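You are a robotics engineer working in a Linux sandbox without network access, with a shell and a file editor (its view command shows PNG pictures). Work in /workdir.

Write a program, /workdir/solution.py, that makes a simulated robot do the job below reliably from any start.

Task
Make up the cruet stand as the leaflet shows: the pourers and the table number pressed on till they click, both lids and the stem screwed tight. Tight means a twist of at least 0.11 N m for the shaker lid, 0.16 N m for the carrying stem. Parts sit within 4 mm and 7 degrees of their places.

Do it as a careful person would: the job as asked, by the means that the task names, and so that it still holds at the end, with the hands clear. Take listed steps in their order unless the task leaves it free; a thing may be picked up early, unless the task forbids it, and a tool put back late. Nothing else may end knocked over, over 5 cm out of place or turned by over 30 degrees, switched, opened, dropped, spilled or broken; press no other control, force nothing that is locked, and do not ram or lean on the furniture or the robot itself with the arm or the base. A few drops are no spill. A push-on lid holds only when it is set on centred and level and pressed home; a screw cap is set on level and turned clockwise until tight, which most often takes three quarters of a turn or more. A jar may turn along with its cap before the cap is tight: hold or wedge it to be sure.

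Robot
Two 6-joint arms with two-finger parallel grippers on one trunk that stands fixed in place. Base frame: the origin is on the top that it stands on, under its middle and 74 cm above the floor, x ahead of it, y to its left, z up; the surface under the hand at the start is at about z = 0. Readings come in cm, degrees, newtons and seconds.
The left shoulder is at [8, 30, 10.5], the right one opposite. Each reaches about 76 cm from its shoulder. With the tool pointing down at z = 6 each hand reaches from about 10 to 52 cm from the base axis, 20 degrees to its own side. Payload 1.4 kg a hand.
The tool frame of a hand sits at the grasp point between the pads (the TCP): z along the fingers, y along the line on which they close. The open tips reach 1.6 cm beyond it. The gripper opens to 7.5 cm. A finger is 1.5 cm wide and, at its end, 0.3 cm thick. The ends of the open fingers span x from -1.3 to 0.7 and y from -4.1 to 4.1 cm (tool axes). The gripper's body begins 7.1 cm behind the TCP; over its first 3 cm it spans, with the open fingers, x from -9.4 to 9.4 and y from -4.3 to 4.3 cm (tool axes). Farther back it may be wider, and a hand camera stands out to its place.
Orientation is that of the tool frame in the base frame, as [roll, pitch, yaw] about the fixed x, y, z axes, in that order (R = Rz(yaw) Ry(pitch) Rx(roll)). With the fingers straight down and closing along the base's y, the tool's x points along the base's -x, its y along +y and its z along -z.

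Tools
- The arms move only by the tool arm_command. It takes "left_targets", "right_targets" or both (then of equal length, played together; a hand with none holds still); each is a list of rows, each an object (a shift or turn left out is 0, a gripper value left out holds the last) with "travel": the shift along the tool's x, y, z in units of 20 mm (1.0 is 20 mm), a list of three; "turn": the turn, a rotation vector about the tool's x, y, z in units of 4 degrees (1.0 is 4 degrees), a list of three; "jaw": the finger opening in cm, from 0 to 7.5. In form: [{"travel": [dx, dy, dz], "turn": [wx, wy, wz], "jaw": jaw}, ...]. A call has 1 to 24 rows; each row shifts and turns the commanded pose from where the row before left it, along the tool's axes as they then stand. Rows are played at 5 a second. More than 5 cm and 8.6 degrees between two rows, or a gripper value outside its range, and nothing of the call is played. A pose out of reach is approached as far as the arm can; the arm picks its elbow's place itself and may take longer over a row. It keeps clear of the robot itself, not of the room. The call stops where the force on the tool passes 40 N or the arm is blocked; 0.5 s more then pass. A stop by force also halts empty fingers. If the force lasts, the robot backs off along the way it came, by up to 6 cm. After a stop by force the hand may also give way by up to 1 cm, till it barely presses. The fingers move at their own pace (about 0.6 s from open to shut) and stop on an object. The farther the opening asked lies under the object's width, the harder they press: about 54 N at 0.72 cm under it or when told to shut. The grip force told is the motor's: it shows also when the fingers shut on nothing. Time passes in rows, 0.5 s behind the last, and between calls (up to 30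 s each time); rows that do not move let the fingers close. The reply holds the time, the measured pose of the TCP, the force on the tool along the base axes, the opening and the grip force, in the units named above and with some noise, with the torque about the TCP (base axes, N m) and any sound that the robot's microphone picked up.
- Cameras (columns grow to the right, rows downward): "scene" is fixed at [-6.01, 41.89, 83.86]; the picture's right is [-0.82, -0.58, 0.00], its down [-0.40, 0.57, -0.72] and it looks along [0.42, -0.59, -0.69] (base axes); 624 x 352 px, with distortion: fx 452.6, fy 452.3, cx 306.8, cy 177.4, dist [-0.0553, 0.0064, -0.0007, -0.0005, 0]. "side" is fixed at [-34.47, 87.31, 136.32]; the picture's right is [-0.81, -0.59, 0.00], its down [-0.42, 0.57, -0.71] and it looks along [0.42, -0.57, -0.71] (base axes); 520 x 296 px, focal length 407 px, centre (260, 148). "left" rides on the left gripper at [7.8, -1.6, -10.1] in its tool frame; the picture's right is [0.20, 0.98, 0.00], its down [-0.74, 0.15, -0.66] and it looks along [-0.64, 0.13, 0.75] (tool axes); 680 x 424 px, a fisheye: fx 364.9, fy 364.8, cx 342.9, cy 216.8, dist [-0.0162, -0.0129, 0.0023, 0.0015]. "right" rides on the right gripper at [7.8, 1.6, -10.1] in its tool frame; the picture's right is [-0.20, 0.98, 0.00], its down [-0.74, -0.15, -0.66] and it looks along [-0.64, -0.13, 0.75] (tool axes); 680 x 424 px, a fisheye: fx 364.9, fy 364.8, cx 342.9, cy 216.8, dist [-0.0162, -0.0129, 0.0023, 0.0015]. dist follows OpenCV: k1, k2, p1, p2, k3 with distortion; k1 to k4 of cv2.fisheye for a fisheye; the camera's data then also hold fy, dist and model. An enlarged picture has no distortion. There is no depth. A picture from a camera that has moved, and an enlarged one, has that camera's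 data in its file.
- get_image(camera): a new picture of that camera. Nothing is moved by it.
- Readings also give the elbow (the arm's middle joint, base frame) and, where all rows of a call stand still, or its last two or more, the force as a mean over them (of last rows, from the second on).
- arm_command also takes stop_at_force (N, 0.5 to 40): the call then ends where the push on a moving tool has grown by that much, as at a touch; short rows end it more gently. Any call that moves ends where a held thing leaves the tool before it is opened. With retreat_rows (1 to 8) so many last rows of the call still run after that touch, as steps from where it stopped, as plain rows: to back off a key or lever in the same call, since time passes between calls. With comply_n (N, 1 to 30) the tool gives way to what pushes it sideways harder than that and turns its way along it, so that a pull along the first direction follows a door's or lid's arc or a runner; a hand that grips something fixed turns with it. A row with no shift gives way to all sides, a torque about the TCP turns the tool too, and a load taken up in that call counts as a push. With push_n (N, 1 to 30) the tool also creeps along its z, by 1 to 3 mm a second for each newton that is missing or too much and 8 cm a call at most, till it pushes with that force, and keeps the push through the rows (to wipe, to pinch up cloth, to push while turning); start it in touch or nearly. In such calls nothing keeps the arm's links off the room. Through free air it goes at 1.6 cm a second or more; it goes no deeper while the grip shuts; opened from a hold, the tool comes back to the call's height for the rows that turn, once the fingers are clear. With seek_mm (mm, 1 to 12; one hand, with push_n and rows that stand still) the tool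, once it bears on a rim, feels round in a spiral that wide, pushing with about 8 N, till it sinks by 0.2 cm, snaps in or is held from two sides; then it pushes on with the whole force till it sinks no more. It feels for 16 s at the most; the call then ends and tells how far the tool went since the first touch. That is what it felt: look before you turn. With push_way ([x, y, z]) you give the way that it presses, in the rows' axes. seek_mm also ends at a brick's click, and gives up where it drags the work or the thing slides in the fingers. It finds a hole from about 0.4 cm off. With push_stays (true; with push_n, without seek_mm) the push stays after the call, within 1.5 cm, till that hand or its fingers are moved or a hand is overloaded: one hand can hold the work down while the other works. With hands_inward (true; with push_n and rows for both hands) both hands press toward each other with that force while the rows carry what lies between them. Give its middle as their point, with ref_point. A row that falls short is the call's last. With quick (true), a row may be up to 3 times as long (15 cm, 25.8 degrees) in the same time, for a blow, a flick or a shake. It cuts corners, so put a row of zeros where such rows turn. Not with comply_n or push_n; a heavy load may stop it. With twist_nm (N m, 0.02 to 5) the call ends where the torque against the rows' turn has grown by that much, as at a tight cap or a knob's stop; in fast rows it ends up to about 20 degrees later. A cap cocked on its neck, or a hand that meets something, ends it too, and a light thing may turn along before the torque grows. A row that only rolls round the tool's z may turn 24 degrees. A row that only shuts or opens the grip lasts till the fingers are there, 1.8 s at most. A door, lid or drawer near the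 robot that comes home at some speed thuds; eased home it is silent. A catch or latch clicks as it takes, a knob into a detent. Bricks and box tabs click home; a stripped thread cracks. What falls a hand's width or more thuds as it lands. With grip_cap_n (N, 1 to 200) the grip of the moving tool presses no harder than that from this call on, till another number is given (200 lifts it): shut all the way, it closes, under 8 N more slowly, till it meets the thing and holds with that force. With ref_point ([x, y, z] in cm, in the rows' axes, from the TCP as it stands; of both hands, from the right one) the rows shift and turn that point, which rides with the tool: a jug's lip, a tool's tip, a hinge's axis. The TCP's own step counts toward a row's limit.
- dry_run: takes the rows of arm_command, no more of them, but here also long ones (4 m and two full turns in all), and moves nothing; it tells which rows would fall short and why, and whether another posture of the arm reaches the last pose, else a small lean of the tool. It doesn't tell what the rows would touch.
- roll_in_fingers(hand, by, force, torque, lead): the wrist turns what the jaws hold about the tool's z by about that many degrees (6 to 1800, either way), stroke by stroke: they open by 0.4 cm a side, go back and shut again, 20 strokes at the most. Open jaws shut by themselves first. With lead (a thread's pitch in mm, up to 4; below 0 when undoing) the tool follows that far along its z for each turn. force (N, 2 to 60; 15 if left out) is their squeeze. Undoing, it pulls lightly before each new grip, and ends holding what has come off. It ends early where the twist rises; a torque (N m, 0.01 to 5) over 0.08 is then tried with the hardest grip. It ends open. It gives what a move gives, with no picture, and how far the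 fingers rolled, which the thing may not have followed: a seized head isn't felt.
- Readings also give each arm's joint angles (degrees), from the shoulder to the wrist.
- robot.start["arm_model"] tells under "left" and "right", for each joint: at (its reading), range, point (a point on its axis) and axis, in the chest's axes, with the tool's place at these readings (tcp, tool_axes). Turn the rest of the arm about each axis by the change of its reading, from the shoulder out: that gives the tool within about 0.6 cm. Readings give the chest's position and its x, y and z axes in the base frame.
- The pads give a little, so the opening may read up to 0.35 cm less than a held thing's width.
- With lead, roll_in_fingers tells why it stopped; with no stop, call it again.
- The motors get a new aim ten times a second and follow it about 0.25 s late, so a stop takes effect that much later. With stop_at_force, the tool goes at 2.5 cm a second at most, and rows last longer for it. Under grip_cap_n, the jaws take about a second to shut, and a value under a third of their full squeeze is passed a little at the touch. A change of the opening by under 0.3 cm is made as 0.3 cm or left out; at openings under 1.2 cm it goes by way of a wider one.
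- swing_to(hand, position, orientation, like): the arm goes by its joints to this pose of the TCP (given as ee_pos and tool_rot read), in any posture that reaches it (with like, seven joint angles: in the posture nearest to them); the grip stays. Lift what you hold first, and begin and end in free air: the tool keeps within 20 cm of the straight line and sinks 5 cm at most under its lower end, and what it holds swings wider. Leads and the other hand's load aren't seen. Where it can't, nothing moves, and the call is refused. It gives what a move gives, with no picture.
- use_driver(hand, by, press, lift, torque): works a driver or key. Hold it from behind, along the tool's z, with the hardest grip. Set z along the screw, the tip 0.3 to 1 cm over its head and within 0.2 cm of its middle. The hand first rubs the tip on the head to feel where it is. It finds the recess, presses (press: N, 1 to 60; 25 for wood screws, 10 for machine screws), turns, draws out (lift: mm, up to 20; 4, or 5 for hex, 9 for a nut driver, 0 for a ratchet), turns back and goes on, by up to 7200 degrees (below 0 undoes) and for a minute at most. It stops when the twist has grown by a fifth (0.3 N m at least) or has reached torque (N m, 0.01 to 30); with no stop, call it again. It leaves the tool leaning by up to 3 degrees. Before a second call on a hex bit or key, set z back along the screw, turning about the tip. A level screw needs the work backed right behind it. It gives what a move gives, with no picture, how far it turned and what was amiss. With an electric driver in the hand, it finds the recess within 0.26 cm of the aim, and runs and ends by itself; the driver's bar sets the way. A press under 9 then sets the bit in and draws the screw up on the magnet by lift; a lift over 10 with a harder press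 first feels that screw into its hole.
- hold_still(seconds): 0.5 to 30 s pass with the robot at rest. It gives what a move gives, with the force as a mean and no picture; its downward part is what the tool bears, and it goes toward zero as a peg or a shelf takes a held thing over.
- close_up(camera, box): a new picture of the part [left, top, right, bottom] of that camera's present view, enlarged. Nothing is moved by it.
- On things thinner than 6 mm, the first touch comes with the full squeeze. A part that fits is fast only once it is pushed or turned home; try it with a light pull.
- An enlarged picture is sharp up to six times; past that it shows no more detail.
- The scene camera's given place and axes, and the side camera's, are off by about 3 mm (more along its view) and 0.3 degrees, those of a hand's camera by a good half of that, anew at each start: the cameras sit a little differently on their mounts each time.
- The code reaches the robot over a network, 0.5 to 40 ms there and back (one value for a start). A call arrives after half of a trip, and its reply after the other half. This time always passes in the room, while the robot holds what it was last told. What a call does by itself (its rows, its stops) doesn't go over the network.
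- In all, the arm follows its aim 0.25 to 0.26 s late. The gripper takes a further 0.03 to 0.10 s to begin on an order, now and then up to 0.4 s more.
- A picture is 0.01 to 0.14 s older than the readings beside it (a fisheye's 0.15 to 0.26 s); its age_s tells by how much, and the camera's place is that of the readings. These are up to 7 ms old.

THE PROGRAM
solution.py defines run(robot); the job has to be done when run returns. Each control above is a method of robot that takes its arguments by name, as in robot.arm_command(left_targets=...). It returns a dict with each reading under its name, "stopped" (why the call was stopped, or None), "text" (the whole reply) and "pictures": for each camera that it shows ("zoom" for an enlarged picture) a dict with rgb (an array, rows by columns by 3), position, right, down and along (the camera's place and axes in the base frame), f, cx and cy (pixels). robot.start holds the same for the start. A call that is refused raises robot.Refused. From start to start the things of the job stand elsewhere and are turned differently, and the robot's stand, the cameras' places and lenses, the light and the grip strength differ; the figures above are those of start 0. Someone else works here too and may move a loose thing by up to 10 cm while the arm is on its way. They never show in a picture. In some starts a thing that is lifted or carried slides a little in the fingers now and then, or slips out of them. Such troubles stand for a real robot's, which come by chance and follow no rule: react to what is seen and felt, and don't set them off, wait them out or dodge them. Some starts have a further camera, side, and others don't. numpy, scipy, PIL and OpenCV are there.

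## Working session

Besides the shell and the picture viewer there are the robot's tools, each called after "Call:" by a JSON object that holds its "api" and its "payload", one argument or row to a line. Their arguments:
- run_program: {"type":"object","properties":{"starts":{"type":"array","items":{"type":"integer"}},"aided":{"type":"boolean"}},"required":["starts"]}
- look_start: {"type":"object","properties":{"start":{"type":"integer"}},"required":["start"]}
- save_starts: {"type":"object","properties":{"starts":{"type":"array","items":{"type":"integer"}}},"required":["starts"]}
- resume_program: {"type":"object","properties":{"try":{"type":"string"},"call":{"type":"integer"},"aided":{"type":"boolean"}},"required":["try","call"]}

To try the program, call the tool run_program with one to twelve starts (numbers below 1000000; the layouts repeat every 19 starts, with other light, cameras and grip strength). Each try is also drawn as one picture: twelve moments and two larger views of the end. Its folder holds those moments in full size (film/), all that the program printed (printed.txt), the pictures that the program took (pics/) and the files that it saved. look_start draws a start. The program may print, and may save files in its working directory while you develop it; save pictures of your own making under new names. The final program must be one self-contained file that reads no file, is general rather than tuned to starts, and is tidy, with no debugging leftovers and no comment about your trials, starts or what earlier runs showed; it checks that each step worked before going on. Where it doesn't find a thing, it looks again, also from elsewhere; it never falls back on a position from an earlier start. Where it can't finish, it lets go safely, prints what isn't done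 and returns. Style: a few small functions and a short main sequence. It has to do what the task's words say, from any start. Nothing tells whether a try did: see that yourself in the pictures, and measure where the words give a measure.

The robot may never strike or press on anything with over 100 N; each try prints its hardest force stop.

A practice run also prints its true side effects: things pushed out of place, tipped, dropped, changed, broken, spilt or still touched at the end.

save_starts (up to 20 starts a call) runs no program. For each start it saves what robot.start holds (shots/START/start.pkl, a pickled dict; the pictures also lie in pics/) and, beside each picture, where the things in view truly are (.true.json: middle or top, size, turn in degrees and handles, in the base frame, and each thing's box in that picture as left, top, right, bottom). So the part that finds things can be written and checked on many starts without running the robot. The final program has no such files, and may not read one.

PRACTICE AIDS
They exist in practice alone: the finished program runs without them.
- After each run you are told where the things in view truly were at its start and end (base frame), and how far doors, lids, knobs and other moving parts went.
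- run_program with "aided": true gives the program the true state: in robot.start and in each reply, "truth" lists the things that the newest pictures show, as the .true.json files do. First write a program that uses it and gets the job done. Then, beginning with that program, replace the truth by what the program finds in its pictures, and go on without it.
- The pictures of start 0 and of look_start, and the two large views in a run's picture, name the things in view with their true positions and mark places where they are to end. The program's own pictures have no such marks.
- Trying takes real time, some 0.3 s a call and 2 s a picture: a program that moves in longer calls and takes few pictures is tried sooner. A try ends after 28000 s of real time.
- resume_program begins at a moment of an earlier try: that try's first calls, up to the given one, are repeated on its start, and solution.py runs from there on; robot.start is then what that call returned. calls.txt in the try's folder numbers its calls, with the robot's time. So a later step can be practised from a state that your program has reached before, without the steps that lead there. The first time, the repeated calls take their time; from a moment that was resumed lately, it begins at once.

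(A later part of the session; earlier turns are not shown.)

```bash
cd /workdir && cat src/m5_plan.py; cat build.sh; cat final.py
```

```text
# ---------------------------------------------------------------- planning

def gaps(arm, q, jaw, things, theirs=None, graded=False):
    """The room left, at each row of joint angles, to the table, the arm's foot, each thing, another arm's balls and
    the arm's links. Graded, it is counted in units of the likely error, which grows away from the fingertips."""
    balls = arm.balls(q, jaw)
    points, radii = balls[..., :3].reshape(-1, 3), balls[..., 3].ravel()
    tip = forward(arm.base, q[0])[-1] @ shift(z=1.6)
    scale = np.minimum(.2 + .06 * length(balls[0, :, :3] - tip[:3, 3]), 1.4) if graded else 1
    x, y, z = np.abs(points - arm.base * [1, 1, 0]).T
    foot = np.minimum(outside(outside(x - 3.5, y - 10) - 2, z - 8.5), outside(np.hypot(x, y) - 8, z - 18))
    found = [np.where(radii < 4.4, points[:, 2], 99), np.where(radii < 3.4, foot, 99)]
    found += [thing.distance(points) for thing in things if thing is not arm.held]
    if theirs is not None:
        theirs, apart = np.r_[theirs[::2], theirs[theirs[:, 3] > 1.9]], np.full(len(points), 99.0)
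        near = cdist(points, theirs[::5, :3]).min(1) < 20
        apart[near] = (cdist(points[near], theirs[:, :3]) - theirs[:, 3]).min(1)
        found.append(.7 * (apart - arm.shy) + .3 * radii)
    found = (np.array(found) - radii).reshape(len(found), len(q), -1)
    found = np.where(found > 0, found / scale, found).min(2).T
    lens = balls[:, 2 * len(FINGER_BALLS), None]
    links = balls[:, -sum(map(len, LINK_BALLS.values())):-len(LINK_BALLS[3])]
    return np.c_[found, (length(links[..., :3] - lens[..., :3]) - links[..., 3] - lens[..., 3]).min(1)]


def effort(arm, poses, jaw, things, theirs=None):
    """The cost of each run of tool poses (the last axis of runs but two): high if it grazes something or begins
    where a step has gone wrong, infinite if it collides or is out of reach."""
    q = inverse(arm.base, poses)
    spare = arm.spare(q).min(-1)
    cost, able = np.full(spare.shape, np.inf), (spare > 4) & (np.abs(np.diff(q, axis=-2)).max((-1, -2), initial=0) < 60)
    if able.any():
        free = gaps(arm, q[able].reshape(-1, 6), jaw, things, theirs, True).reshape(able.sum(), q.shape[-2], -1).min(1)
        tight = 3 * np.exp(-free.clip(0)) + 25 * (.4 - free).clip(0) + 130 * (-free).clip(0)
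        cost[able] = np.where(free.min(1) > -.5, tight.sum(1) + 2 * np.exp(-spare[able] / 8), np.inf)
    for T in arm.mishaps:
        cost += 4 * np.exp(-np.sum(((poses[..., 0, :, :] - T) / [.5, .5, .5, 7]) ** 2, (-1, -2)))
    return cost


def detours(arm, ends, scatter):
    """Joint angles that a path may lead through: straight over its ends, or scattered about the way between them."""
    if not scatter:
        tools = forward(arm.base, ends)[-1]
        ways = Z - np.multiply.outer([0, .6], unit((tools[:, :3, 3] - arm.base) * [1, 1, 0]))
        return inverse(arm.base, frame(np.eye(3), np.multiply.outer([4, 9, 14, 19], ways)) @ tools).reshape(-1, 6)
    blend = ends[0] + np.clip(RANDOM.uniform(-.5, 1.5, (150, 1)), 0, 1) * (ends[1] - ends[0])
    T = forward(arm.base, blend)[-1]
    T[:, :3, :3] = spin(Z, RANDOM.normal(0, 15 * scatter, 150))[:, :3, :3] @ T[:, :3, :3]
    T[:, :3, 3] += scatter * RANDOM.normal([-2, 0, 8], [4, 4, 4], (150, 3))
    bent = blend + scatter * RANDOM.normal([0, -8, 0, -5, 0, 0], 10, (150, 6))
    return RANDOM.permutation(np.r_[inverse(arm.base, T), bent])


def route(room, arm, goal):
    """Corners of a free joint path to a pose, found in a road map. What is held upright stays so."""
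    ends = np.array([arm.q, inverse(arm.base, goal)])
    clearance = partial(gaps, arm, jaw=arm.jaw, things=room.things, theirs=room.other(arm).bulk())
    at_ends, tools = clearance(ends), forward(arm.base, ends)[-1]
    upright = arm.held and (tilt(tools @ arm.held.local) < 15).all()

    def allowed(q):
        T = forward(arm.base, q)[-1]
        gone = cdist(T[:, :3, 3], tools[:, :3, 3]) + cdist(q, ends) / 8
        need = np.minimum(at_ends - .25 + .12 * gone[..., None], margin).min(1)
        fine = (clearance(q) > need).all(1) & (arm.spare(q) > min(3, arm.spare(ends).min() - .1))
        return fine & (tilt(T @ arm.held.local) < slant) if upright else fine

    if at_ends[1, -2] < 2:
        return None
    overhead = detours(arm, ends, 0)
    for scatter, margin, slant in (0, 2.5, 16), (.6, 2.5, 16), (1.2, 2.5, 16), (0, 1.4, 28), (1, 1.4, 28), (2, 1.4, 28):
        fresh = np.r_[overhead, detours(arm, ends, scatter)] if scatter else overhead
        nodes = np.r_[ends, fresh[allowed(fresh)][:80]]
        if path := shortest(nodes, lambda a, b: allowed(np.linspace(a, b, int(length(b - a) / 2.5) + 3)).all()):
            return nodes[path]


def shortest(nodes, passable):
    """The way from the first node to the second. Its legs are tested only as they come into question."""
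    weighed = nodes * [1, 1, 1, .7, .5, .4]
    cost, tested = cdist(weighed, weighed) + 6, set()
    for _ in range(2 * len(nodes) + 150):
        before, path = dijkstra(cost, indices=1, return_predecessors=True)[1], [0]
        if before[0] < 0:
            return None
        while path[-1] != 1:
            path.append(before[path[-1]])
        for a, b in sorted(set(zip(path, path[1:])) - tested, key=min):
            if not passable(nodes[a], nodes[b]):
                cost[a, b] = cost[b, a] = np.inf
                break
            tested.add((a, b))
        else:
            return path[1:]


def travel(room, arm, goal, short=0, may_ask=True):
    """Go to a pose, or stop so many cm short of it. The other arm is drawn back if it is in the way."""
    if length(change(arm.T, goal)) < .3:
        return
    corners = route(room, arm, goal)
    if corners is None and may_ask and not room.other(arm).shut:
        travel(room, room.other(arm), room.other(arm).home, may_ask=False)
        corners = route(room, arm, goal)
    if corners is None:
        DBG.noway(room, arm, goal)  # dbg
        raise Trouble(f'no free way for the {arm.name} arm')
    if short:
        legs = np.linspace([arm.q, *corners[:-1]], corners, 30, axis=1)
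        far = np.argwhere(length(forward(arm.base, legs)[-1][..., :3, 3] - goal[:3, 3]) > short)
        corners = [*corners[:far[-1, 0]], legs[tuple(far[-1])]] if len(far) else []
    if len(corners):
        arm.follow(corners, pace=2 if arm.held else 3.5)


def grasps(part, leans, T=np.eye(4)):
    """Tool poses in a part's frame, by lean and yaw. If it lies at pose T, one yaw closes the fingers level."""
    height, depth, _, yaws = part.shape.grip
    yaws = yaws + heading(T[2]) * (len(yaws) > 2)
    return shift(z=height) @ leaning(yaws, np.reshape(leans, (-1, 1))) @ shift(-.15, 0, -depth)


def opening(part):
    return part.shape.grip.width + 1.7


def way_in(tool):
    """The direction in which a hand comes to a grasp."""
    return unit(tool[..., :3, 2] - .5 * Z)


def coming(tool, steps=(0, 1.5, 3, 5)):
    """The tool's poses on its way to a grasp."""
    return frame(np.eye(3), -way_in(tool)[..., None, :] * np.reshape(steps, (-1, 1))) @ tool[..., None, :, :]


def rising(tool, steps=(0, 2, 4.5)):
    return shift(z=np.array(steps)) @ tool[..., None, :, :]


GAZE = unit(np.array([0, -.22, 1]))  # The way in which a hand's camera looks past its fingers.


def viewpoint(room, arm, target, busy):
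    """A pose from which an arm's camera sees a point well, across the other arm's line of sight and out of the way
    of the poses at which that arm is busy."""
    choices = itertools.product(range(-150, 151, 15), (5, 20, 35, 50), (26, 34, 42), (0, -.5, .5))
    yaw, lean, far, sideways = np.array(list(choices)).T
    tools, in_view = leaning(yaw, lean), far[:, None] * unit(GAZE + sideways[:, None] * X)
    tools[:, :3, 3] = target - apply(tools @ arm.mount, in_view[:, None])[:, 0]
    tools = np.r_[[arm.T], tools]
    cost = effort(arm, tools[:, None], 7.5, room.things, room.other(arm).bulk())
    tools, cost = tools[cost < np.inf], cost[cost < np.inf]
    if not len(tools):
        return arm.T
    q, eyes, other = inverse(arm.base, tools), tools @ arm.mount, room.other(arm)
    sight = unit(target - eyes[:, :3, 3])
    lines = (target - sight[:, None] * np.linspace(3.5, 22, 14)[:, None]).reshape(-1, 3)
    clear = np.min([thing.distance(lines) for thing in room.things], 0).reshape(len(q), -1).min(1)
    aside = length(np.einsum('ijk,ij->ik', eyes[:, :3, :3], sight) - GAZE)
    cost += length(target - eyes[:, :3, 3]) / 25 + 60 * aside ** 4 + 3 * np.exp(-clear) + .6 * (length(q - arm.q) > 1)
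    cost += 4 * np.exp(-gaps(arm, q, 7.5, room.things).min(1) / 2.5) + 2 * (sight[:, 2] > -.3)
    mine, theirs = arm.balls(q, 7.5)[:, ::3], other.balls(inverse(other.base, np.array([*busy, other.T])), other.jaw)
    some, hand = theirs[:, ::3].reshape(-1, 4), theirs[0]
    apart = (cdist(mine[..., :3].reshape(-1, 3), some[:, :3]) - some[:, 3]).min(1).reshape(len(q), -1)
    clear = (cdist(lines, hand[:, :3]) - hand[:, 3]).min(1).reshape(len(q), -1).min(1)
    along = sight @ unit(target - (busy[0] @ other.mount)[:3, 3])
    cost += 20 * np.exp((other.shy - (apart - mine[..., 3]).min(1)) / 3) + 2 * np.exp(-clear.clip(0)) + 3 * along ** 2
    return tools[cost.argmin()]


Seat = namedtuple('Seat', 'on local depth press twist thread', defaults=(0, 0, 0, 0))
Holds = namedtuple('Holds', 'cost tools q sweeps')
Plan = namedtuple('Plan', 'cost arm lean pick place sweep seat')
LEANS = np.arange(-150, 151, 5)


def seat_pose(seat, height=0.0):
    return shift(z=height) @ seat.on.T @ seat.local


def score(candidate):
    return candidate[0]


def working(arm, tools, seat, jaw, things, theirs):
    """For tool poses by lean and yaw, the cost of pressing or screwing from each, and the stroke to screw with."""
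    cost = effort(arm, tools[..., None, :, :], jaw, things, theirs)
    q = inverse(arm.base, tools[cost < np.inf])
    if len(q):
        offset = seat.press * arm.pressing(q, seat_pose(seat)[:3, 3])
        able = (arm.spare(q + offset) > 2) & (gaps(arm, q + offset, jaw, [])[:, -1] > 1.5)
        cost[cost < np.inf] += np.where(able, (length(offset) / 14) ** 2, np.inf)
    counts = np.arange(11 if seat.twist else 1)[:, None, None]
    runs = np.cumsum([np.roll(cost, n, 1) for n in counts.flat], 0) / (counts + 1)
    runs += bool(seat.twist) * 20 / (counts + .01)
    return runs.min(0), 15 * runs.argmin(0)


def holds(room, things, part, seat, wanted=True):
    """By arm, lean and yaw, the ways to take or leave a part at a seat among these things, the other arm at home."""
    T, ghost, jaw, found = seat_pose(seat), copy(part), opening(part), []
    ghost.parent, ghost.local = None, T
    tools, others = T @ grasps(part, LEANS, T), [thing for thing in things if thing.name != part.name]
    for arm, leans in zip(room.arms, np.broadcast_to(wanted, (2, len(LEANS)))):
        other = room.other(arm)
        theirs = other.balls(inverse(other.base, other.home), 7.5)
        fair = leans[:, None] & (np.abs(tools[..., 2, 1]) < .55) & (tools[..., 2, 2] < .4)
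        cost, (work, sweeps) = np.full(fair.shape, np.inf), (0, 0 * fair)
        cost[fair] = (effort(arm, coming(tools[fair]), jaw, others + [ghost], theirs)
                      + effort(arm, rising(tools[fair]), jaw, others))
        if seat.press:
            work, sweeps = working(arm, tools, seat, jaw, others, theirs)
        found.append([cost + work, tools, inverse(arm.base, tools), sweeps])
    return Holds(*map(np.array, zip(*found)))


def carry(room, first, second, seat):
    """The best plan that joins the holds at two seats."""
    a, k, i, j = np.nonzero((first.cost[..., None] + second.cost[..., None, :]) < np.inf)
    swing = (first.q[a, k, i] - second.q[a, k, j]) / [150, 150, 150, 150, 90, 110]
    cost = (first.cost[a, k, i] + second.cost[a, k, j] + np.sum(swing ** 2 + swing ** 4, 1)
            + np.abs(np.abs(LEANS[k]) - 20) / 60)
    if not len(cost):
        return Plan(np.inf, *[None] * 6)
    a, k, i, j = [index[cost.argmin()] for index in (a, k, i, j)]
    return Plan(cost.min(), room.arms[a], LEANS[k], first.tools[a, k, i], second.tools[a, k, j],
                second.sweeps[a, k, j], seat)


def rests(room, part):
    """Seats on the bare table between the arms. What comes in a socket is too slim to stand there."""
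    places = np.array(list(itertools.product(range(20, 45, 4), range(-30, 31, 4), [.2])))
    places = places[np.min([thing.distance(places) for thing in room.things if thing is not part], 0) > 3.9]
    leans = list(part.shape.tilts)[bool(part.shape.socket):]
    for place, lean in itertools.product(places[::len(places) // 14 + 1], leans):
        for yaw in range(0, 360 if lean % 180 else 180 if part.shape.turns else 1, 30):
            yield Seat(room.table, shift(*place[:2]) @ spin(Z, yaw) @ resting(part.shape, lean)[0])


def plan_move(room, part, seat, later=()):
    """How to take a part to its seat, or first to a rest where it can be gripped anew.
    If the part's turn has not come yet, later are the things as they will stand by then."""
    here = Seat(room.table, part.T)
    now, then, end = [holds(room, things or room.things, part, place)
                      for things, place in (((), here), (later, here), (later, seat))]
    best = carry(room, then, end, seat)
    if best.cost > (12 if tilt(part.T) > 45 else 45):
        choices = [(seat._replace(press=0, twist=0), then, later or room.things)]
        for rest, start, things in choices + [(rest, now, [*room.things, *later]) for rest in rests(room, part)]:
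            there = holds(room, things, part, rest, np.minimum(start.cost, end.cost).min(2) < np.inf)
            plan = carry(room, start, there, rest)
            best = min(best, plan._replace(cost=plan.cost + carry(room, there, end, seat).cost), key=score)
    if best.cost == np.inf:
        raise Trouble(f'no way to take the {part.name}')
    return best


#!/bin/bash
# usage: build.sh extra.py...   (dev build)
cd /workdir/src; cat m1_geo.py dbg.py m[2-9]_*.py "$@" > ../solution.py
import re, glob, sys
parts = []
for f in sorted(glob.glob('/workdir/src/m[1-9]_*.py')):
    text = ''.join(l for l in open(f) if not l.rstrip().endswith('# dbg'))
    parts.append(text.strip('\n') + '\n')
text = '\n\n'.join(parts)
assert 'DBG' not in text and 'dbg' not in text
open(sys.argv[1] if len(sys.argv) > 1 else '/workdir/solution.py', 'w').write(text)
print(len(text.splitlines()), 'lines; longest', max(map(len, text.splitlines())))
```

```bash
cd /workdir && cat src/m2_shapes.py src/m3_see.py
```

```text
# ---------------------------------------------------------------- models of the things

# How the logarithms of red, green and blue change when a thing of that colour is entered across its outline.
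# Zeros stand for a change either way. Plain things only hide others.
COLOURS = dict(dict.fromkeys(['plain', 'steel', 'plate', 'glaze', 'paper', 'hand'], (0, 0, 0)),
               yellow=(.5, .5, -1), red=(1, -1, 0), green=(-1, 1, 0), white=(.33, .33, .33), black=(-.33, -.33, -.33),
               wood=(.6, -1, -.3), tray=(0, -.3, -.7))
POLARITY = np.array(list(COLOURS.values()), np.float32)
BACKDROPS = np.isin([*COLOURS, 'table'], ['tray', 'paper', 'table'])
# How much redder and bluer than green each hue is, in logarithms. All colours but these and wood are greys.
HUES = dict(grey=(0, .02), tray=(.17, -.18), red=(.6, 0), green=(-.35, -.4), yellow=(.18, -.9))
HUE_OF = np.array([list(HUES).index(name if name in HUES else 'tray' if name == 'wood' else 'grey')
                   for name in [*COLOURS, 'table']])

Mesh = namedtuple('Mesh', 'quads normals quad_colours edges edge_colours')
Solid = namedtuple('Solid', 'radius low high x y half_x half_y wall', defaults=(0, 0, 0, 0, None))
Grip = namedtuple('Grip', 'height depth width yaws', defaults=[np.arange(0, 360, 15)])
# A shape's tilts are those at which it may rest, with how likely each is; its turns are the span of distinct yaws.
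Shape = namedtuple('Shape', 'mesh solids grip tilts turns socket', defaults=(None, {0: 1}, 360, None))
STANDING = {0: 1, 90: .7}


def loft(colour, rings, T=np.eye(4), step=0.5):
    """Faces and edges of the surface through anticlockwise rings, listed from the bottom by the outside to the top."""
    rings = apply(T, rings)
    V = np.concatenate([np.linspace(a, b, int(length(b - a).max() / step) + 1, endpoint=False)
                        for a, b in zip(rings, rings[1:])] + [rings[-1:]])
    W = np.roll(V, -1, 1)
    quads = np.stack([V[:-1], W[:-1], W[1:], V[1:]], 2)
    n = unit(np.cross(quads[:, :, 2] - quads[:, :, 0], quads[:, :, 3] - quads[:, :, 1]))
    edges = np.concatenate([np.stack([V[1:-1], W[1:-1], n[:-1], n[1:]], 2).reshape(-1, 4, 3),
                            np.stack([V[:-1], V[1:], n, np.roll(n, 1, 1)], 2).reshape(-1, 4, 3)])
    edges = edges[(length(edges[:, 0] - edges[:, 1]) > 1e-3) & (np.sum(edges[:, 2] * edges[:, 3], 1) < .99999)]
    c = list(COLOURS).index(colour)
    return Mesh(quads.reshape(-1, 4, 3), n.reshape(-1, 3), np.full(n[..., 0].size, c), edges, np.full(len(edges), c))


def lathe(colour, profile, T=np.eye(4), sides=32):
    a = np.arange(sides) * 2 * np.pi / sides
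    circle = np.c_[np.cos(a), np.sin(a), 0 * a] * 2 / (1 + np.cos(np.pi / sides))
    return loft(colour, [r * circle + z * Z for r, z in profile], T)


def ring(colour, inner, outer, low, high, at):
    return lathe(colour, [(inner, low), (outer, low), (outer, high), (inner, high), (inner, low)], shift(*at))


def slab(colour, half_x, half_y, profile, T=np.eye(4), step=0.5):
    """A rectangle swept with a profile of (corner radius, height); a radius of None closes the surface."""
    corners = np.array([[1, 1], [-1, 1], [-1, -1], [1, -1], [1, 1]]) * [half_x, half_y]
    centres, angles = [], []
    for k, (a, b) in enumerate(zip(corners, corners[1:])):
        side = np.linspace(a, b, int(length(b - a) / step) + 1, endpoint=False)
        centres += [a] * 6 + list(side)
        angles += list(np.linspace(k, k + 1, 6, endpoint=False)) + [k + 1] * len(side)
    centres, angles = np.c_[centres, np.zeros(len(centres))], np.array(angles) * np.pi / 2
    outward = np.c_[np.cos(angles), np.sin(angles), 0 * angles]
    return loft(colour, [(0 * centres if r is None else centres + r * outward) + z * Z for r, z in profile],
                T, 2 * step)


def merge(*meshes):
    return Mesh(*map(np.concatenate, zip(*meshes)))


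def cruet(colour):
    profile = [(0, 0), (2.21, 0), (2.4, .21), (2.4, 6.1), (2.14, 7.2), (1.6, 8), (1.28, 8.8), (1.15, 9.6), (1.15, 10.6),
               (.85, 10.6), (.85, 8), (0, 8)]
    solids = [Solid(2.4, 0, 7.3), Solid(1.7, 0, 8.7), Solid(1.15, 0, 10.6)]
    return Shape(lathe(colour, profile), solids, Grip(5.2, .3, 4.8), STANDING, 0)


def shaker(colour):
    profile = [(0, 0), (1.72, 0), (1.9, .21), (1.9, 4.6), (1.7, 5), (1.42, 5.01), (1.42, 6), (1.2, 6), (1.2, 5), (0, 5)]
    return Shape(lathe(colour, profile), [Solid(1.9, 0, 5), Solid(1.45, 0, 6)], Grip(3.4, .8, 3.8), STANDING, 0)


def socket(radius, height):
    return Shape(ring('plain', radius - .35, radius, 0, height, (0, 0)), [Solid(radius, 0, height)])


def finger(side):
    """A finger whose pad lies in the plane y = 0."""
    sections = [(-6.3, .5, -9.4, .2, 2.6), (-5.1, .5, -9.4, .2, 2.6), (-3.4, .75, -5.5, .2, 1.6),
                (-2, .7, -3.75, .17, 1.1), (-1, .7, -2.65, .04, .7), (1.56, .67, -.52, 0, .27)]
    rings = []
    for z, front, back, inner, outer in sections:
        low, high = sorted([side * inner, side * outer])
        corners = np.array([[front, low, z], [front, high, z], [back, high, z], [back, low, z], [front, low, z]])
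        rings.append(np.concatenate([np.linspace(a, b, n, endpoint=False)
                                     for a, b, n in zip(corners, corners[1:], (2, 10, 2, 10))]))
    return loft('hand', rings + [0 * rings[-1] + rings[-1].mean(0)])


RINGS = dict(yellow=(3, 6.2, 2.55), red=(3, -6.2, 2.55), white=(-3.8, 6.2, 2.05), black=(-3.8, -6.2, 2.05),
             green=(-4, 0, 1.75))
STUD = (3, 0)
STAND = Shape(
    merge(slab('plate', 4.1, 7.1, [(None, 0), (2, .3), (2.9, .3), (2.9, .9), (None, .9)]),
          lathe('steel', [(1.1, .9), (1.1, 1.3), (.3, 1.3), (.3, 2.6), (0, 2.6)], shift(*STUD), 20),
          *[ring(colour, r, r + .35, .9, 2.5, (x, y)) for colour, (x, y, r) in RINGS.items()]),
    [Solid(2.9, 0, .9, 0, 0, 4.1, 7.1), Solid(.3, 0, 2.6, *STUD)]
    + [Solid(r + .17, 0, 2.5, x, y, wall=.17) for x, y, r in RINGS.values()])
HOLDER = Shape(
    merge(lathe('green', [(0, 0), (1.45, 0), (1.6, .2), (1.6, 4.4), (1.27, 4.4), (1.27, 3), (0, 3)]),
          lathe('plain', [(0, 3), (1.15, 3), (1.15, 6.5), (0, 6.5)], sides=12)),
    [Solid(1.6, 0, 4.4), Solid(1.2, 0, 6.6)], Grip(3.6, .8, 3.2), STANDING, 0)
LID = Shape(
    lathe('steel', [(0, 0), (1.9, 0), (1.9, 1), (1.76, 1.4), (1.53, 1.7), (.8, 1.87), (0, 1.9)]),
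    [Solid(1.9, 0, 1.9)], Grip(.85, 1.2, 3.8), {0: 1, 180: .7}, 0)
STEM = Shape(
    merge(lathe('steel', [(0, 0), (1.15, 0), (1.15, 1.9), (.49, 2.45), (.49, 9.9)]),
          lathe('wood', [(0, 9.9), (1.05, 9.9), (1.4, 10.4), (1.4, 12.7), (1.05, 13.1), (0, 13.1)]),
          lathe('steel', [(.38, 13.1), (.38, 14.1), (.25, 14.3), (0, 14.3)], sides=20)),
    [Solid(1.15, 0, 2.2), Solid(.5, 0, 14.3), Solid(1.4, 9.9, 13.1)], Grip(11.5, .3, 2.8), STANDING, 0,
    socket(1.5, 1.8))
POURER = Shape(
    merge(lathe('black', [(0, 0), (.65, 0), (.76, .3), (.76, 1.45), (1.25, 1.451), (1.25, 2.45), (0, 2.5)]),
          lathe('steel', [(.26, 2.5), (.26, 4.2)], sides=16),
          lathe('plain', [(.26, 4.2), (.7, 5.5), (0, 5.6)], sides=8)),
    [Solid(.76, 0, 2), Solid(1.25, 1.45, 2.5), Solid(.7, 2, 5.6)], Grip(2.5, 1.1, 2.5), {0: 1, 90: .9}, 0,
    socket(1.2, 1.3))
NUMBER = Shape(
    merge(lathe('red', [(0, 0), (1.2, 0), (1.2, 1.5), (.9, 1.64), (0, 1.64)]),
          slab('red', .16, 2.15, [(None, 1.64), (.05, 1.64), (.05, 5), (None, 5)])),
    [Solid(1.2, 0, 1.6), Solid(.05, 1.6, 5, 0, 0, .16, 2.15)], Grip(2.3, 1.15, 4.4, np.array([0, 180])), {0: 1, 105: 1})
TRAY = Shape(slab('tray', 14.3, 11.8, [(None, 0), (1.7, 0), (1.7, .95), (.5, .4), (None, .4)], step=1),
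             [Solid(1.7, 0, .4, 0, 0, 14.3, 11.8), Solid(1.5, 0, .8, 0, 0, 14.3, 11.8, .2)], turns=180)
LEAFLET = Shape(slab('paper', .1, 21.1, [(None, 0), (.02, 0), (.02, 30.5), (None, 30.5)], step=1),
                [Solid(.1, 0, 30.5, 4, 0, 4.2, 21)], None, {29: 1}, 50)
KINDS = {'stand': STAND, 'first tray': TRAY, 'second tray': TRAY, 'leaflet': LEAFLET, 'oil cruet': cruet('yellow'),
         'vinegar cruet': cruet('red'), 'toothpick holder': HOLDER, 'table number': NUMBER,
         'pepper shaker': shaker('black'), 'stem': STEM, 'first pourer': POURER, 'second pourer': POURER,
         'salt shaker': shaker('glaze'), 'first lid': LID, 'second lid': LID}
FINGERS = {side: Shape(finger(side), []) for side in (-1, 1)}
PALM = slab('plain', 1, 4.3, [(None, -8.8), (.1, -8.8), (.1, -5.8), (None, -5.8)], shift(.3))


def row_of_balls(start, end, radius):
    return np.c_[np.linspace(start, end, n := int(length(np.subtract(end, start)) / max(radius, .6)) + 2), [radius] * n]


# Balls (x, y, z, radius) that fill a finger, the rest of the hand, and the links that carry it.
FINGER_BALLS = np.concatenate([row_of_balls((.7 - r, r, z), (back + r, r, z), r) for z, back, r in [
    (1.43, -.6, .15), (.8, -1.3, .21), (0, -2, .27), (-1, -2.7, .36), (-2, -3.8, .55), (-3.4, -5.6, .8),
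    (-5.4, -9.4, 1.3)]])
HAND_BALLS = np.concatenate(
    [row_of_balls((x, -3.2, -7.8), (x, 3.2, -7.8), 1.4) for x in (-.7, -3.2, -5.6, -8.1)]
    + [row_of_balls((-4.4, 0, -11), (-4.4, 0, -17), 3.1), row_of_balls((-8.2, -2, -9.8), (-8.2, 2, -9.8), 1.4),
       row_of_balls((-1, 0, -11.5), (7, 0, -11.5), 1.5)])
LINK_BALLS = {0: row_of_balls((0, 0, -7), (0, 0, 0), 5), 1: row_of_balls((0, 0, 0), (0, 0, 26.4), 4.5),
              2: row_of_balls((3, 0, 5), (24.5, 0, 6), 4), 3: row_of_balls((7.4, 0, 0), (7.4, 0, 7), 3.5)}


# ---------------------------------------------------------------- pictures

SKYLINE = 15  # Higher outlines stand against the room's clutter and are not fitted.


class Picture:
    """A picture with its lens. Its colour cast is that of an earlier one, or else of its own bright parts."""

    def __init__(self, data, earlier=None):
        self.rgb = data['rgb'].astype(np.float32)
        logs = np.log(cv2.GaussianBlur(self.rgb, (0, 0), 1.2) + 12)
        chroma, bright = logs[..., ::2] - logs[..., 1:2], logs[..., 1] >= np.percentile(logs[..., 1], 80)
        self.cast = earlier.cast if earlier else np.median(chroma[bright], 0)
        self.hues = np.argmin([length(chroma - (self.cast + hue)) for hue in HUES.values()], 0).astype(np.int8)
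        self.tints = (logs @ np.where(POLARITY.any(1)[:, None], POLARITY, .33).T).astype(np.float16)
        self.size = np.array(self.rgb.shape[1::-1])
        self.focal = np.array([data['f'], data.get('fy', data['f'])])
        self.centre = np.array([data['cx'], data['cy']])
        self.model, self.dist = data.get('model'), data.get('dist')
        u, _, vt = np.linalg.svd(np.array([data['right'], data['down'], data['along']]).T)
        self.given = frame(u @ vt, data['position'])

    def project(self, Q):
        """Pixels of points in the camera's frame."""
        if self.model == 'fisheye':
            r = length(Q[..., :2]) + 1e-9
            angle = np.minimum(np.arctan2(r, Q[..., 2]), 1.4)
            xy = Q[..., :2] * (angle * np.polyval(np.r_[self.dist[::-1], 1], angle ** 2) / r)[..., None]
        else:
            xy = np.clip(Q[..., :2] / np.maximum(Q[..., 2:], 1e-3), -1.5, 1.5)
            if self.model:
                k1, k2, p1, p2, k3 = self.dist
                r2 = np.sum(xy * xy, -1, keepdims=True)
                xy = xy * (np.polyval([k3, k2, k1, 1], r2) + 2 * xy @ [[p2], [p1]]) + r2 * [p2, p1]
        return xy * self.focal + self.centre

    def inside(self, uv, border=0):
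        return ((uv > border) & (uv < self.size - 1 - border)).all(-1)

    def pixel(self, uv):
        """Index of the nearest pixels."""
        uv = np.clip(uv + .5, 0, self.size - 1).astype(int)
        return uv[..., 1], uv[..., 0]

    def render(self, placed, balls=np.zeros((0, 4))):
        """Distance and colour per pixel of (mesh, pose) pairs and of balls, all in the camera's frame."""
        outlines, far, colours = [], [], []
        for mesh, T in placed:
            front = np.sum((inv(T)[:3, 3] - mesh.quads[:, 0]) * mesh.normals, 1) > 0
            Q = apply(T, mesh.quads[front])
            uv = self.project(Q)
            shown = (Q[..., 2].min(1) > 1) & (uv.max(1) > 0).all(1) & (uv.min(1) < self.size).all(1)
            outlines += list(uv[shown])
            far += list(length(Q[shown].mean(1)))
            colours += list(mesh.quad_colours[front][shown])
        balls = balls[balls[:, 2] > balls[:, 3]]
        across = unit(np.cross(balls[:, :3], Y))
        rim = balls[:, None, :3] + 1.1 * balls[:, None, 3:] * np.stack(
            [np.cos(a) * across + np.sin(a) * np.cross(unit(balls[:, :3]), across)
             for a in np.arange(10) * np.pi / 5], 1)
        outlines += list(self.project(rim))
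        far += list(length(balls[:, :3]) - balls[:, 3])
        face = np.full(self.rgb.shape[:2], -1, np.int32)
        for k in np.argsort(far)[::-1].tolist():
            cv2.fillConvexPoly(face, np.rint(outlines[k] * 16).astype(np.int32), k, 8, 4)
        return np.append(far, 1e3)[face], np.array(colours + [0] * len(balls) + [-1])[face]

    def outline(self, mesh, T, rendered=None, top=np.inf):
        """The visible outline of a mesh up to some height: its points, pixels, outward normals, colours and weights."""
        E = mesh.edges
        middle = (E[:, 0] + E[:, 1]) / 2
        sight = inv(T)[:3, 3] - middle
        keep = (np.sum(sight * E[:, 2], 1) * np.sum(sight * E[:, 3], 1) < 0) & (mesh.edge_colours > 0)
        E, points, colours = E[keep], middle[keep], mesh.edge_colours[keep]
        Q = apply(T, points)
        uv, far = self.project(Q), length(Q)
        along = self.project(apply(T, E[:, 1])) - self.project(apply(T, E[:, 0]))
        normals = unit(along[:, ::-1] * [1, -1])
        outward = self.project(apply(T, points + .01 * (E[:, 2] + E[:, 3]))) - uv
        normals *= np.sign(np.sum(normals * outward, 1))[:, None]
        keep = (Q[:, 2] > 2) & (points[:, 2] < top)
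        if rendered:
            depth, colour = rendered
            outer, inner = self.pixel(uv + 2.5 * normals), self.pixel(uv - 1.5 * normals)
            keep &= (self.inside(uv, 6) & (depth[outer] > far - .45) & (depth[inner] > far - 2)
                     & (colour[inner] == colours) & ((colour[outer] != colours) | (depth[outer] > far + 3)))
        return points[keep], uv[keep], normals[keep], colours[keep], np.minimum(length(along)[keep] / 4, 1.5)

    def motion(self, T, points):
        """Pixels that points of a body move per degree and per cm of the body's own turn and shift."""
        steps = np.concatenate([np.radians(np.cross(np.eye(3)[:, None], points)), np.eye(3)[:, None] + 0 * points])
        return np.moveaxis(self.project(apply(T, points + steps / 1e3)) - self.project(apply(T, points)), 0, -1) * 1e3

    def edges(self, uv, normals, colours, reach):
        """Offsets along the normals, and strengths, of the four likeliest edges of the right colour at each point."""
        offsets = np.arange(-reach - 2, reach + 2.01, .5)
        profile = 0
        for aside in (-1.5, 0, 1.5):
            at = ((uv + aside * normals[:, ::-1] * [1, -1])[:, None] + offsets[:, None] * normals[:, None])
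            profile += cv2.remap(self.rgb, at.astype(np.float32), None, cv2.INTER_CUBIC, None, cv2.BORDER_REPLICATE) / 3
        root = np.sqrt(np.maximum(profile, 0) + 12)
        steep = length(profile[:, 2:-6] - profile[:, 6:-2]) / (2 * root[:, 4:-4].mean(2))
        step, polarity = 2 * np.log(root[:, :-8] / root[:, 8:]), POLARITY[colours][:, None]
        agrees = np.sum(step * polarity, 2) / (length(step) * length(polarity) + .02)
        gate = np.where(polarity.any(2), np.clip(4 * agrees, 0, 1), 1)[:, 1:-1]
        a, b, c = steep[:, :-2], steep[:, 1:-1], steep[:, 2:]
        where = offsets[5:-5] + .5 * np.clip(.5 * (a - c) / np.minimum(a - 2 * b + c, -1e-6), -.5, .5)
        strength = np.where((b > a) & (b >= c), gate * b * b / (b * b + 1.44), 0)
        best = np.argsort(-strength, 1)[:, :4]
        return np.take_along_axis(where, best, 1), np.take_along_axis(strength, best, 1)

    def contrast(self, uv, normals, colours, gap):
        """From -0.3 to 1: how well the colour steps across the outline at each point."""
        inner, outer = [self.tints[self.pixel(uv + side * normals) + (colours,)].astype(np.float32)
                        for side in (-gap, gap)]
        step = inner - outer
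        return np.maximum(np.tanh(4 * np.where(POLARITY[colours].any(-1), step, np.abs(step))), -.3) * self.inside(uv)

    def painted(self, mesh, poses, rendered, count=40):
        """At each of some poses that are much alike, from 0 to 1: whether the visible surface of a mesh has its hues,
        and how much of it has them where what is rendered has not."""
        (depth, colour), quads, centres = rendered, mesh.quads, mesh.quads.mean(1)
        facing = np.sum(unit(inv(poses[len(poses) // 2])[:3, 3] - centres) * mesh.normals, 1).clip(0)
        area = length(np.cross(quads[:, 2] - quads[:, 0], quads[:, 3] - quads[:, 1])) * facing * (mesh.quad_colours > 0)
        some = evenly(area, count)
        Q = apply(poses, centres[some])
        pixel = self.pixel(uv := self.project(Q))
        shown = self.inside(uv) & (depth[pixel] > length(Q) - 1.5)
        right = shown & (self.hues[pixel] == HUE_OF[mesh.quad_colours[some]])
        share = (right.sum(1) + .4) / (shown.sum(1) + 1)
        return np.clip(4 * share - .6, 0, 1), np.mean(right & (self.hues[pixel] != HUE_OF[colour[pixel]]), 1)


def evenly(weights, count):
    """So many indices, spread evenly by weight."""
    return np.searchsorted(np.cumsum(weights), (np.arange(count) + .5) / count * weights.sum())


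def search(picture, uv, normals, colours, weights, motion):
    """Try out the main ways in which an outline may be off. Gives the best offset, and what stays free after it."""
    some = RANDOM.choice(len(uv), min(len(uv), 300), False, weights / weights.sum())
    uv, normals, colours, motion = uv[some], normals[some], colours[some], motion[some]
    _, spread, ways = np.linalg.svd(np.concatenate(motion) / np.sqrt(len(uv)), full_matrices=False)
    count = min(np.sum(spread > 1), 8) if spread[0] > 2.5 else 0
    spread, ways = spread[:count], ways[:count]
    best = np.zeros((1, count))
    if count:
        tries = RANDOM.normal(size=(int(np.clip(300 * spread[0], 1000, 5000)), count)) * 1.4
        for gap in np.geomspace(np.clip(spread[0] / 2, 3.5, 14), 2, 5 + 3 * (spread[0] > 8)):
            moved = uv + np.moveaxis(motion @ ways.T @ tries.T, 2, 0)
            score = picture.contrast(moved, normals, colours, gap).mean(1) - .003 * np.sum(tries ** 2, 1)
            best = tries[np.argsort(-score)[:30]]
            jitter = RANDOM.normal(size=(600, count)) * np.minimum((.6 * gap - .5) / spread, .5)
            tries = np.r_[best, np.repeat(best, 20, 0) + jitter]
    return best[0] @ ways, np.eye(motion.shape[2]) - ways.T * np.maximum(1 - 1.5 / spread, 0) @ ways


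def fit(picture, placed, others, balls, root):
    """Fit (mesh, pose) pairs to a picture. Each has seven unknowns, turn, shift and swelling, which are root @ u
    with u of unit variance. Gives u, what the picture tells of it, and each mesh's share of found outline."""
    roots = root.reshape(len(placed), 7, -1)
    u, trust = np.zeros(len(root)), np.ones(len(placed))
    for reach in 0, 8, 5, 4:
        now = [(mesh, nudge(T, (r @ u)[:6])) for (mesh, T), r in zip(placed, roots)]
        rendered = picture.render(now + others, balls)
        lines = [picture.outline(mesh, T, rendered, SKYLINE) for mesh, T in now]
        motion = np.concatenate([picture.motion(T, line[0]) @ r[:6] for (_, T), line, r in zip(now, lines, roots)])
        _, uv, normals, colours, weights = map(np.concatenate, zip(*lines))
        owner = np.repeat(np.arange(len(lines)), [len(line[0]) for line in lines])
        seen = np.bincount(owner, weights, len(placed))
        if len(uv) < 10:
            return 0 * u, np.zeros_like(root), 0 * seen, 0 * seen
        if reach == 0:
            free = np.eye(len(u))
            for group in [owner >= 0] + [owner == k for k in np.argsort(-seen) if seen[k] > 8]:
                step, rest = search(picture, (uv + motion @ u)[group], normals[group], colours[group], weights[group],
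                                    motion[group] @ free)
                u, free = u + free @ step, free @ rest
            continue
        offsets, strengths = picture.edges(uv, normals, colours, reach)
        rows = np.einsum('ij,ijk->ik', normals, motion) + roots[owner, 6]
        offsets += (rows @ u - roots[owner, 6] @ u)[:, None]
        for blur in np.geomspace(reach / 2.5, max(reach / 6, .7), 6):
            likely = strengths * np.exp(-.5 * ((offsets - (rows @ u)[:, None]) / blur) ** 2)
            share = likely / (likely.sum(1, keepdims=True) + .1) * (weights * trust[owner])[:, None] / (2 * blur) ** 2
            told = rows.T * share.sum(1) @ rows
            u = np.linalg.solve(told + np.eye(len(u)), rows.T @ np.sum(share * offsets, 1))
        found = np.bincount(owner, weights * likely.max(1), len(placed)) / (seen + 1e-6)
        trust = np.clip(found * 10 - 1.2, 0, 1) * np.clip(seen / 10 - .5, 0, 1) if reach < 8 else trust
    return u, told, found * [picture.painted(mesh, T[None], rendered)[0][0] for mesh, T in now], seen
```

```bash
cd /workdir && wc -l runs/028_start170/calls.txt && tail -32 runs/028_start170/calls.txt | cut -c1-420; cat src/m1_geo.py | head -150
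```

```text
916 runs/028_start170/calls.txt
885 1408.8 s get_image
886 1408.9 s close_up
887 1409.1 s close_up
888 1411.9 s arm_command
889 1413.4 s arm_command
890 1414.9 s arm_command
891 1416.2 s arm_command
892 1417.9 s arm_command
893 1417.9 s get_image
894 1418.0 s close_up
895 1418.1 s close_up
896 1420.4 s arm_command
897 1425.8 s arm_command
898 1430.9 s arm_command
899 1433.2 s arm_command
900 1433.2 s get_image
901 1433.3 s close_up
902 1435.7 s arm_command
903 1435.7 s get_image
904 1438.6 s arm_command
905 1438.6 s get_image
906 1440.6 s arm_command
907 1441.9 s arm_command
908 1443.5 s arm_command
909 1445.0 s arm_command
910 1446.5 s arm_command
911 1448.0 s arm_command
912 1449.5 s arm_command
913 1450.8 s arm_command
914 1452.5 s arm_command
915 1453.7 s arm_command
916 1457.6 s arm_command
"""Make up a cruet stand with two arms.

One Kalman filter holds the poses of all things and cameras and the errors of both arms. It is fed by fitting the
outlines of the parts' models to pictures. Grasps and paths are planned against the same models.
Lengths are in cm, angles in degrees, poses are 4 x 4 matrices, and every part's frame sits at its foot, z up.
"""
import itertools
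import re
from collections import namedtuple
from contextlib import suppress
from copy import copy
from functools import partial

import cv2
import numpy as np
from scipy.ndimage import maximum_filter
from scipy.sparse.csgraph import dijkstra
from scipy.spatial.distance import cdist
from scipy.spatial.transform import Rotation


class Trouble(Exception):
    """A step did not work."""


class Missing(Trouble):
    """A thing is not where it was thought to be."""

    def __init__(self, thing):
        super().__init__(f'the {thing.name} is not where it was')
        thing.misses = 9


# ---------------------------------------------------------------- geometry

inv = np.linalg.inv
length = partial(np.linalg.norm, axis=-1)
X, Y, Z = np.eye(3)
RANDOM = np.random.default_rng(0)


def unit(v):
    return v / (length(v)[..., None] + 1e-12)


def frame(axes, at=(0, 0, 0)):
    T = np.zeros(np.broadcast_shapes(np.shape(axes)[:-2], np.shape(at)[:-1]) + (4, 4))
    T[..., :3, :3], T[..., :3, 3], T[..., 3, 3] = axes, at, 1
    return T


def pose(turn=(0, 0, 0), at=(0, 0, 0)):
    axes = Rotation.from_rotvec(np.reshape(turn, (-1, 3)), degrees=True).as_matrix()
    return frame(axes.reshape(np.shape(turn) + (3,)), at)


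def shift(x=0.0, y=0.0, z=0.0):
    return frame(np.eye(3), np.stack(np.broadcast_arrays(x, y, z), -1))


def spin(axis, angle):
    return pose(np.multiply.outer(angle, axis))


def nudge(T, step):
    return T @ pose(step[..., :3], step[..., 3:])


def change(A, B):
    """The turn and shift, in A's axes, that take A to B."""
    D = inv(A) @ B
    turn = Rotation.from_matrix(D[..., :3, :3].reshape(-1, 3, 3)).as_rotvec(degrees=True)
    return np.concatenate([turn.reshape(D.shape[:-2] + (3,)), D[..., :3, 3]], -1)


def spaced(poses):
    """The poses after the first, with more put in where two lie farther apart than a row may go."""
    steps = change(poses[:-1], poses[1:])
    counts = np.maximum(length(steps[:, :3]) / 8, length(steps[:, 3:]) / 4.5).astype(int) + 1
    return np.concatenate([nudge(T, np.arange(1, n + 1)[:, None] / n * step)
                           for T, step, n in zip(poses, steps, counts)])


def apply(T, points):
    return np.asarray(points) @ np.swapaxes(T[..., :3, :3], -1, -2) + (T[:3, 3] if T.ndim == 2 else T[..., None, :3, 3])


def adjoint(T):
    """Maps a small turn and shift in T's own axes to the frame that T is given in."""
    R = T[:3, :3]
    return np.block([[R, np.zeros((3, 3))], [np.radians(np.cross(T[:3, 3], R.T).T), R]])


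def tilt(T):
    return np.degrees(np.arccos(np.clip(T[..., 2, 2], -1, 1)))


def lying(T):
    return 45 < tilt(T) < 135


def heading(v):
    return np.degrees(np.arctan2(v[..., 1], v[..., 0]))


def leaning(yaw, lean):
    """A tool whose fingers point down, leant towards the compass direction yaw."""
    return spin(Z, yaw) @ spin(Y, 180 - np.asarray(lean))


# ---------------------------------------------------------------- kinematics

LINKS = np.array([[0, 0, 0], [2, 0, 0], [0, 0, 26.4], [24.5, 0, 6], [7.4, 0, 0], [0, 0, 0]])
AXES = np.array([Z, Y, Y, Y, Z, X])
FLANGE = pose(90 * Y, (16.63, 0, -4.4))
LOW = np.array([-115, -88, -62, -88, -88, -118])
HIGH = np.array([115, 118, 85, 88, 88, 118])


def forward(base, q):
    """Frames of the six links and of the tool."""
    frames = [shift(*base)]
    for i in range(6):
        frames.append(frames[-1] @ pose(q[..., i, None] * AXES[i], LINKS[i]))
    return frames[1:] + [frames[-1] @ FLANGE]


def inverse(base, T):
    """Joint angles for tool poses; the arm is stretched where they lie out of reach."""
    T = T @ inv(FLANGE)
    wrist, d = T[..., :3, 3] - base, T[..., :3, 0]
    out = unit(wrist * [1, 1, 0])
    across = np.cross(Z, out)
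    pitch = np.arctan2(-d[..., 2], np.sum(d * out, -1))
    r = length(wrist[..., :2]) - LINKS[1, 0] - LINKS[4, 0] * np.cos(pitch)
    z = wrist[..., 2] + LINKS[4, 0] * np.sin(pitch)
    a, b, c = length(LINKS[2]), length(LINKS[3]), np.hypot(r, z)
    upper = np.arctan2(z, r) + np.arccos(np.clip((a * a + c * c - b * b) / (2 * a * c), -1, 1))
    fore = np.arctan2(z - a * np.sin(upper), r - a * np.cos(upper)) - np.arctan2(LINKS[3, 2], LINKS[3, 0])
    top = np.sin(pitch)[..., None] * out + np.cos(pitch)[..., None] * Z
    roll = np.arctan2(np.sum(T[..., :3, 1] * top, -1), np.sum(T[..., :3, 2] * top, -1))
    return np.degrees(np.stack([np.arctan2(out[..., 1], out[..., 0]), np.pi / 2 - upper, upper - fore - np.pi / 2,
                                pitch + fore, np.arcsin(np.clip(np.sum(d * across, -1), -1, 1)), roll], -1))
```

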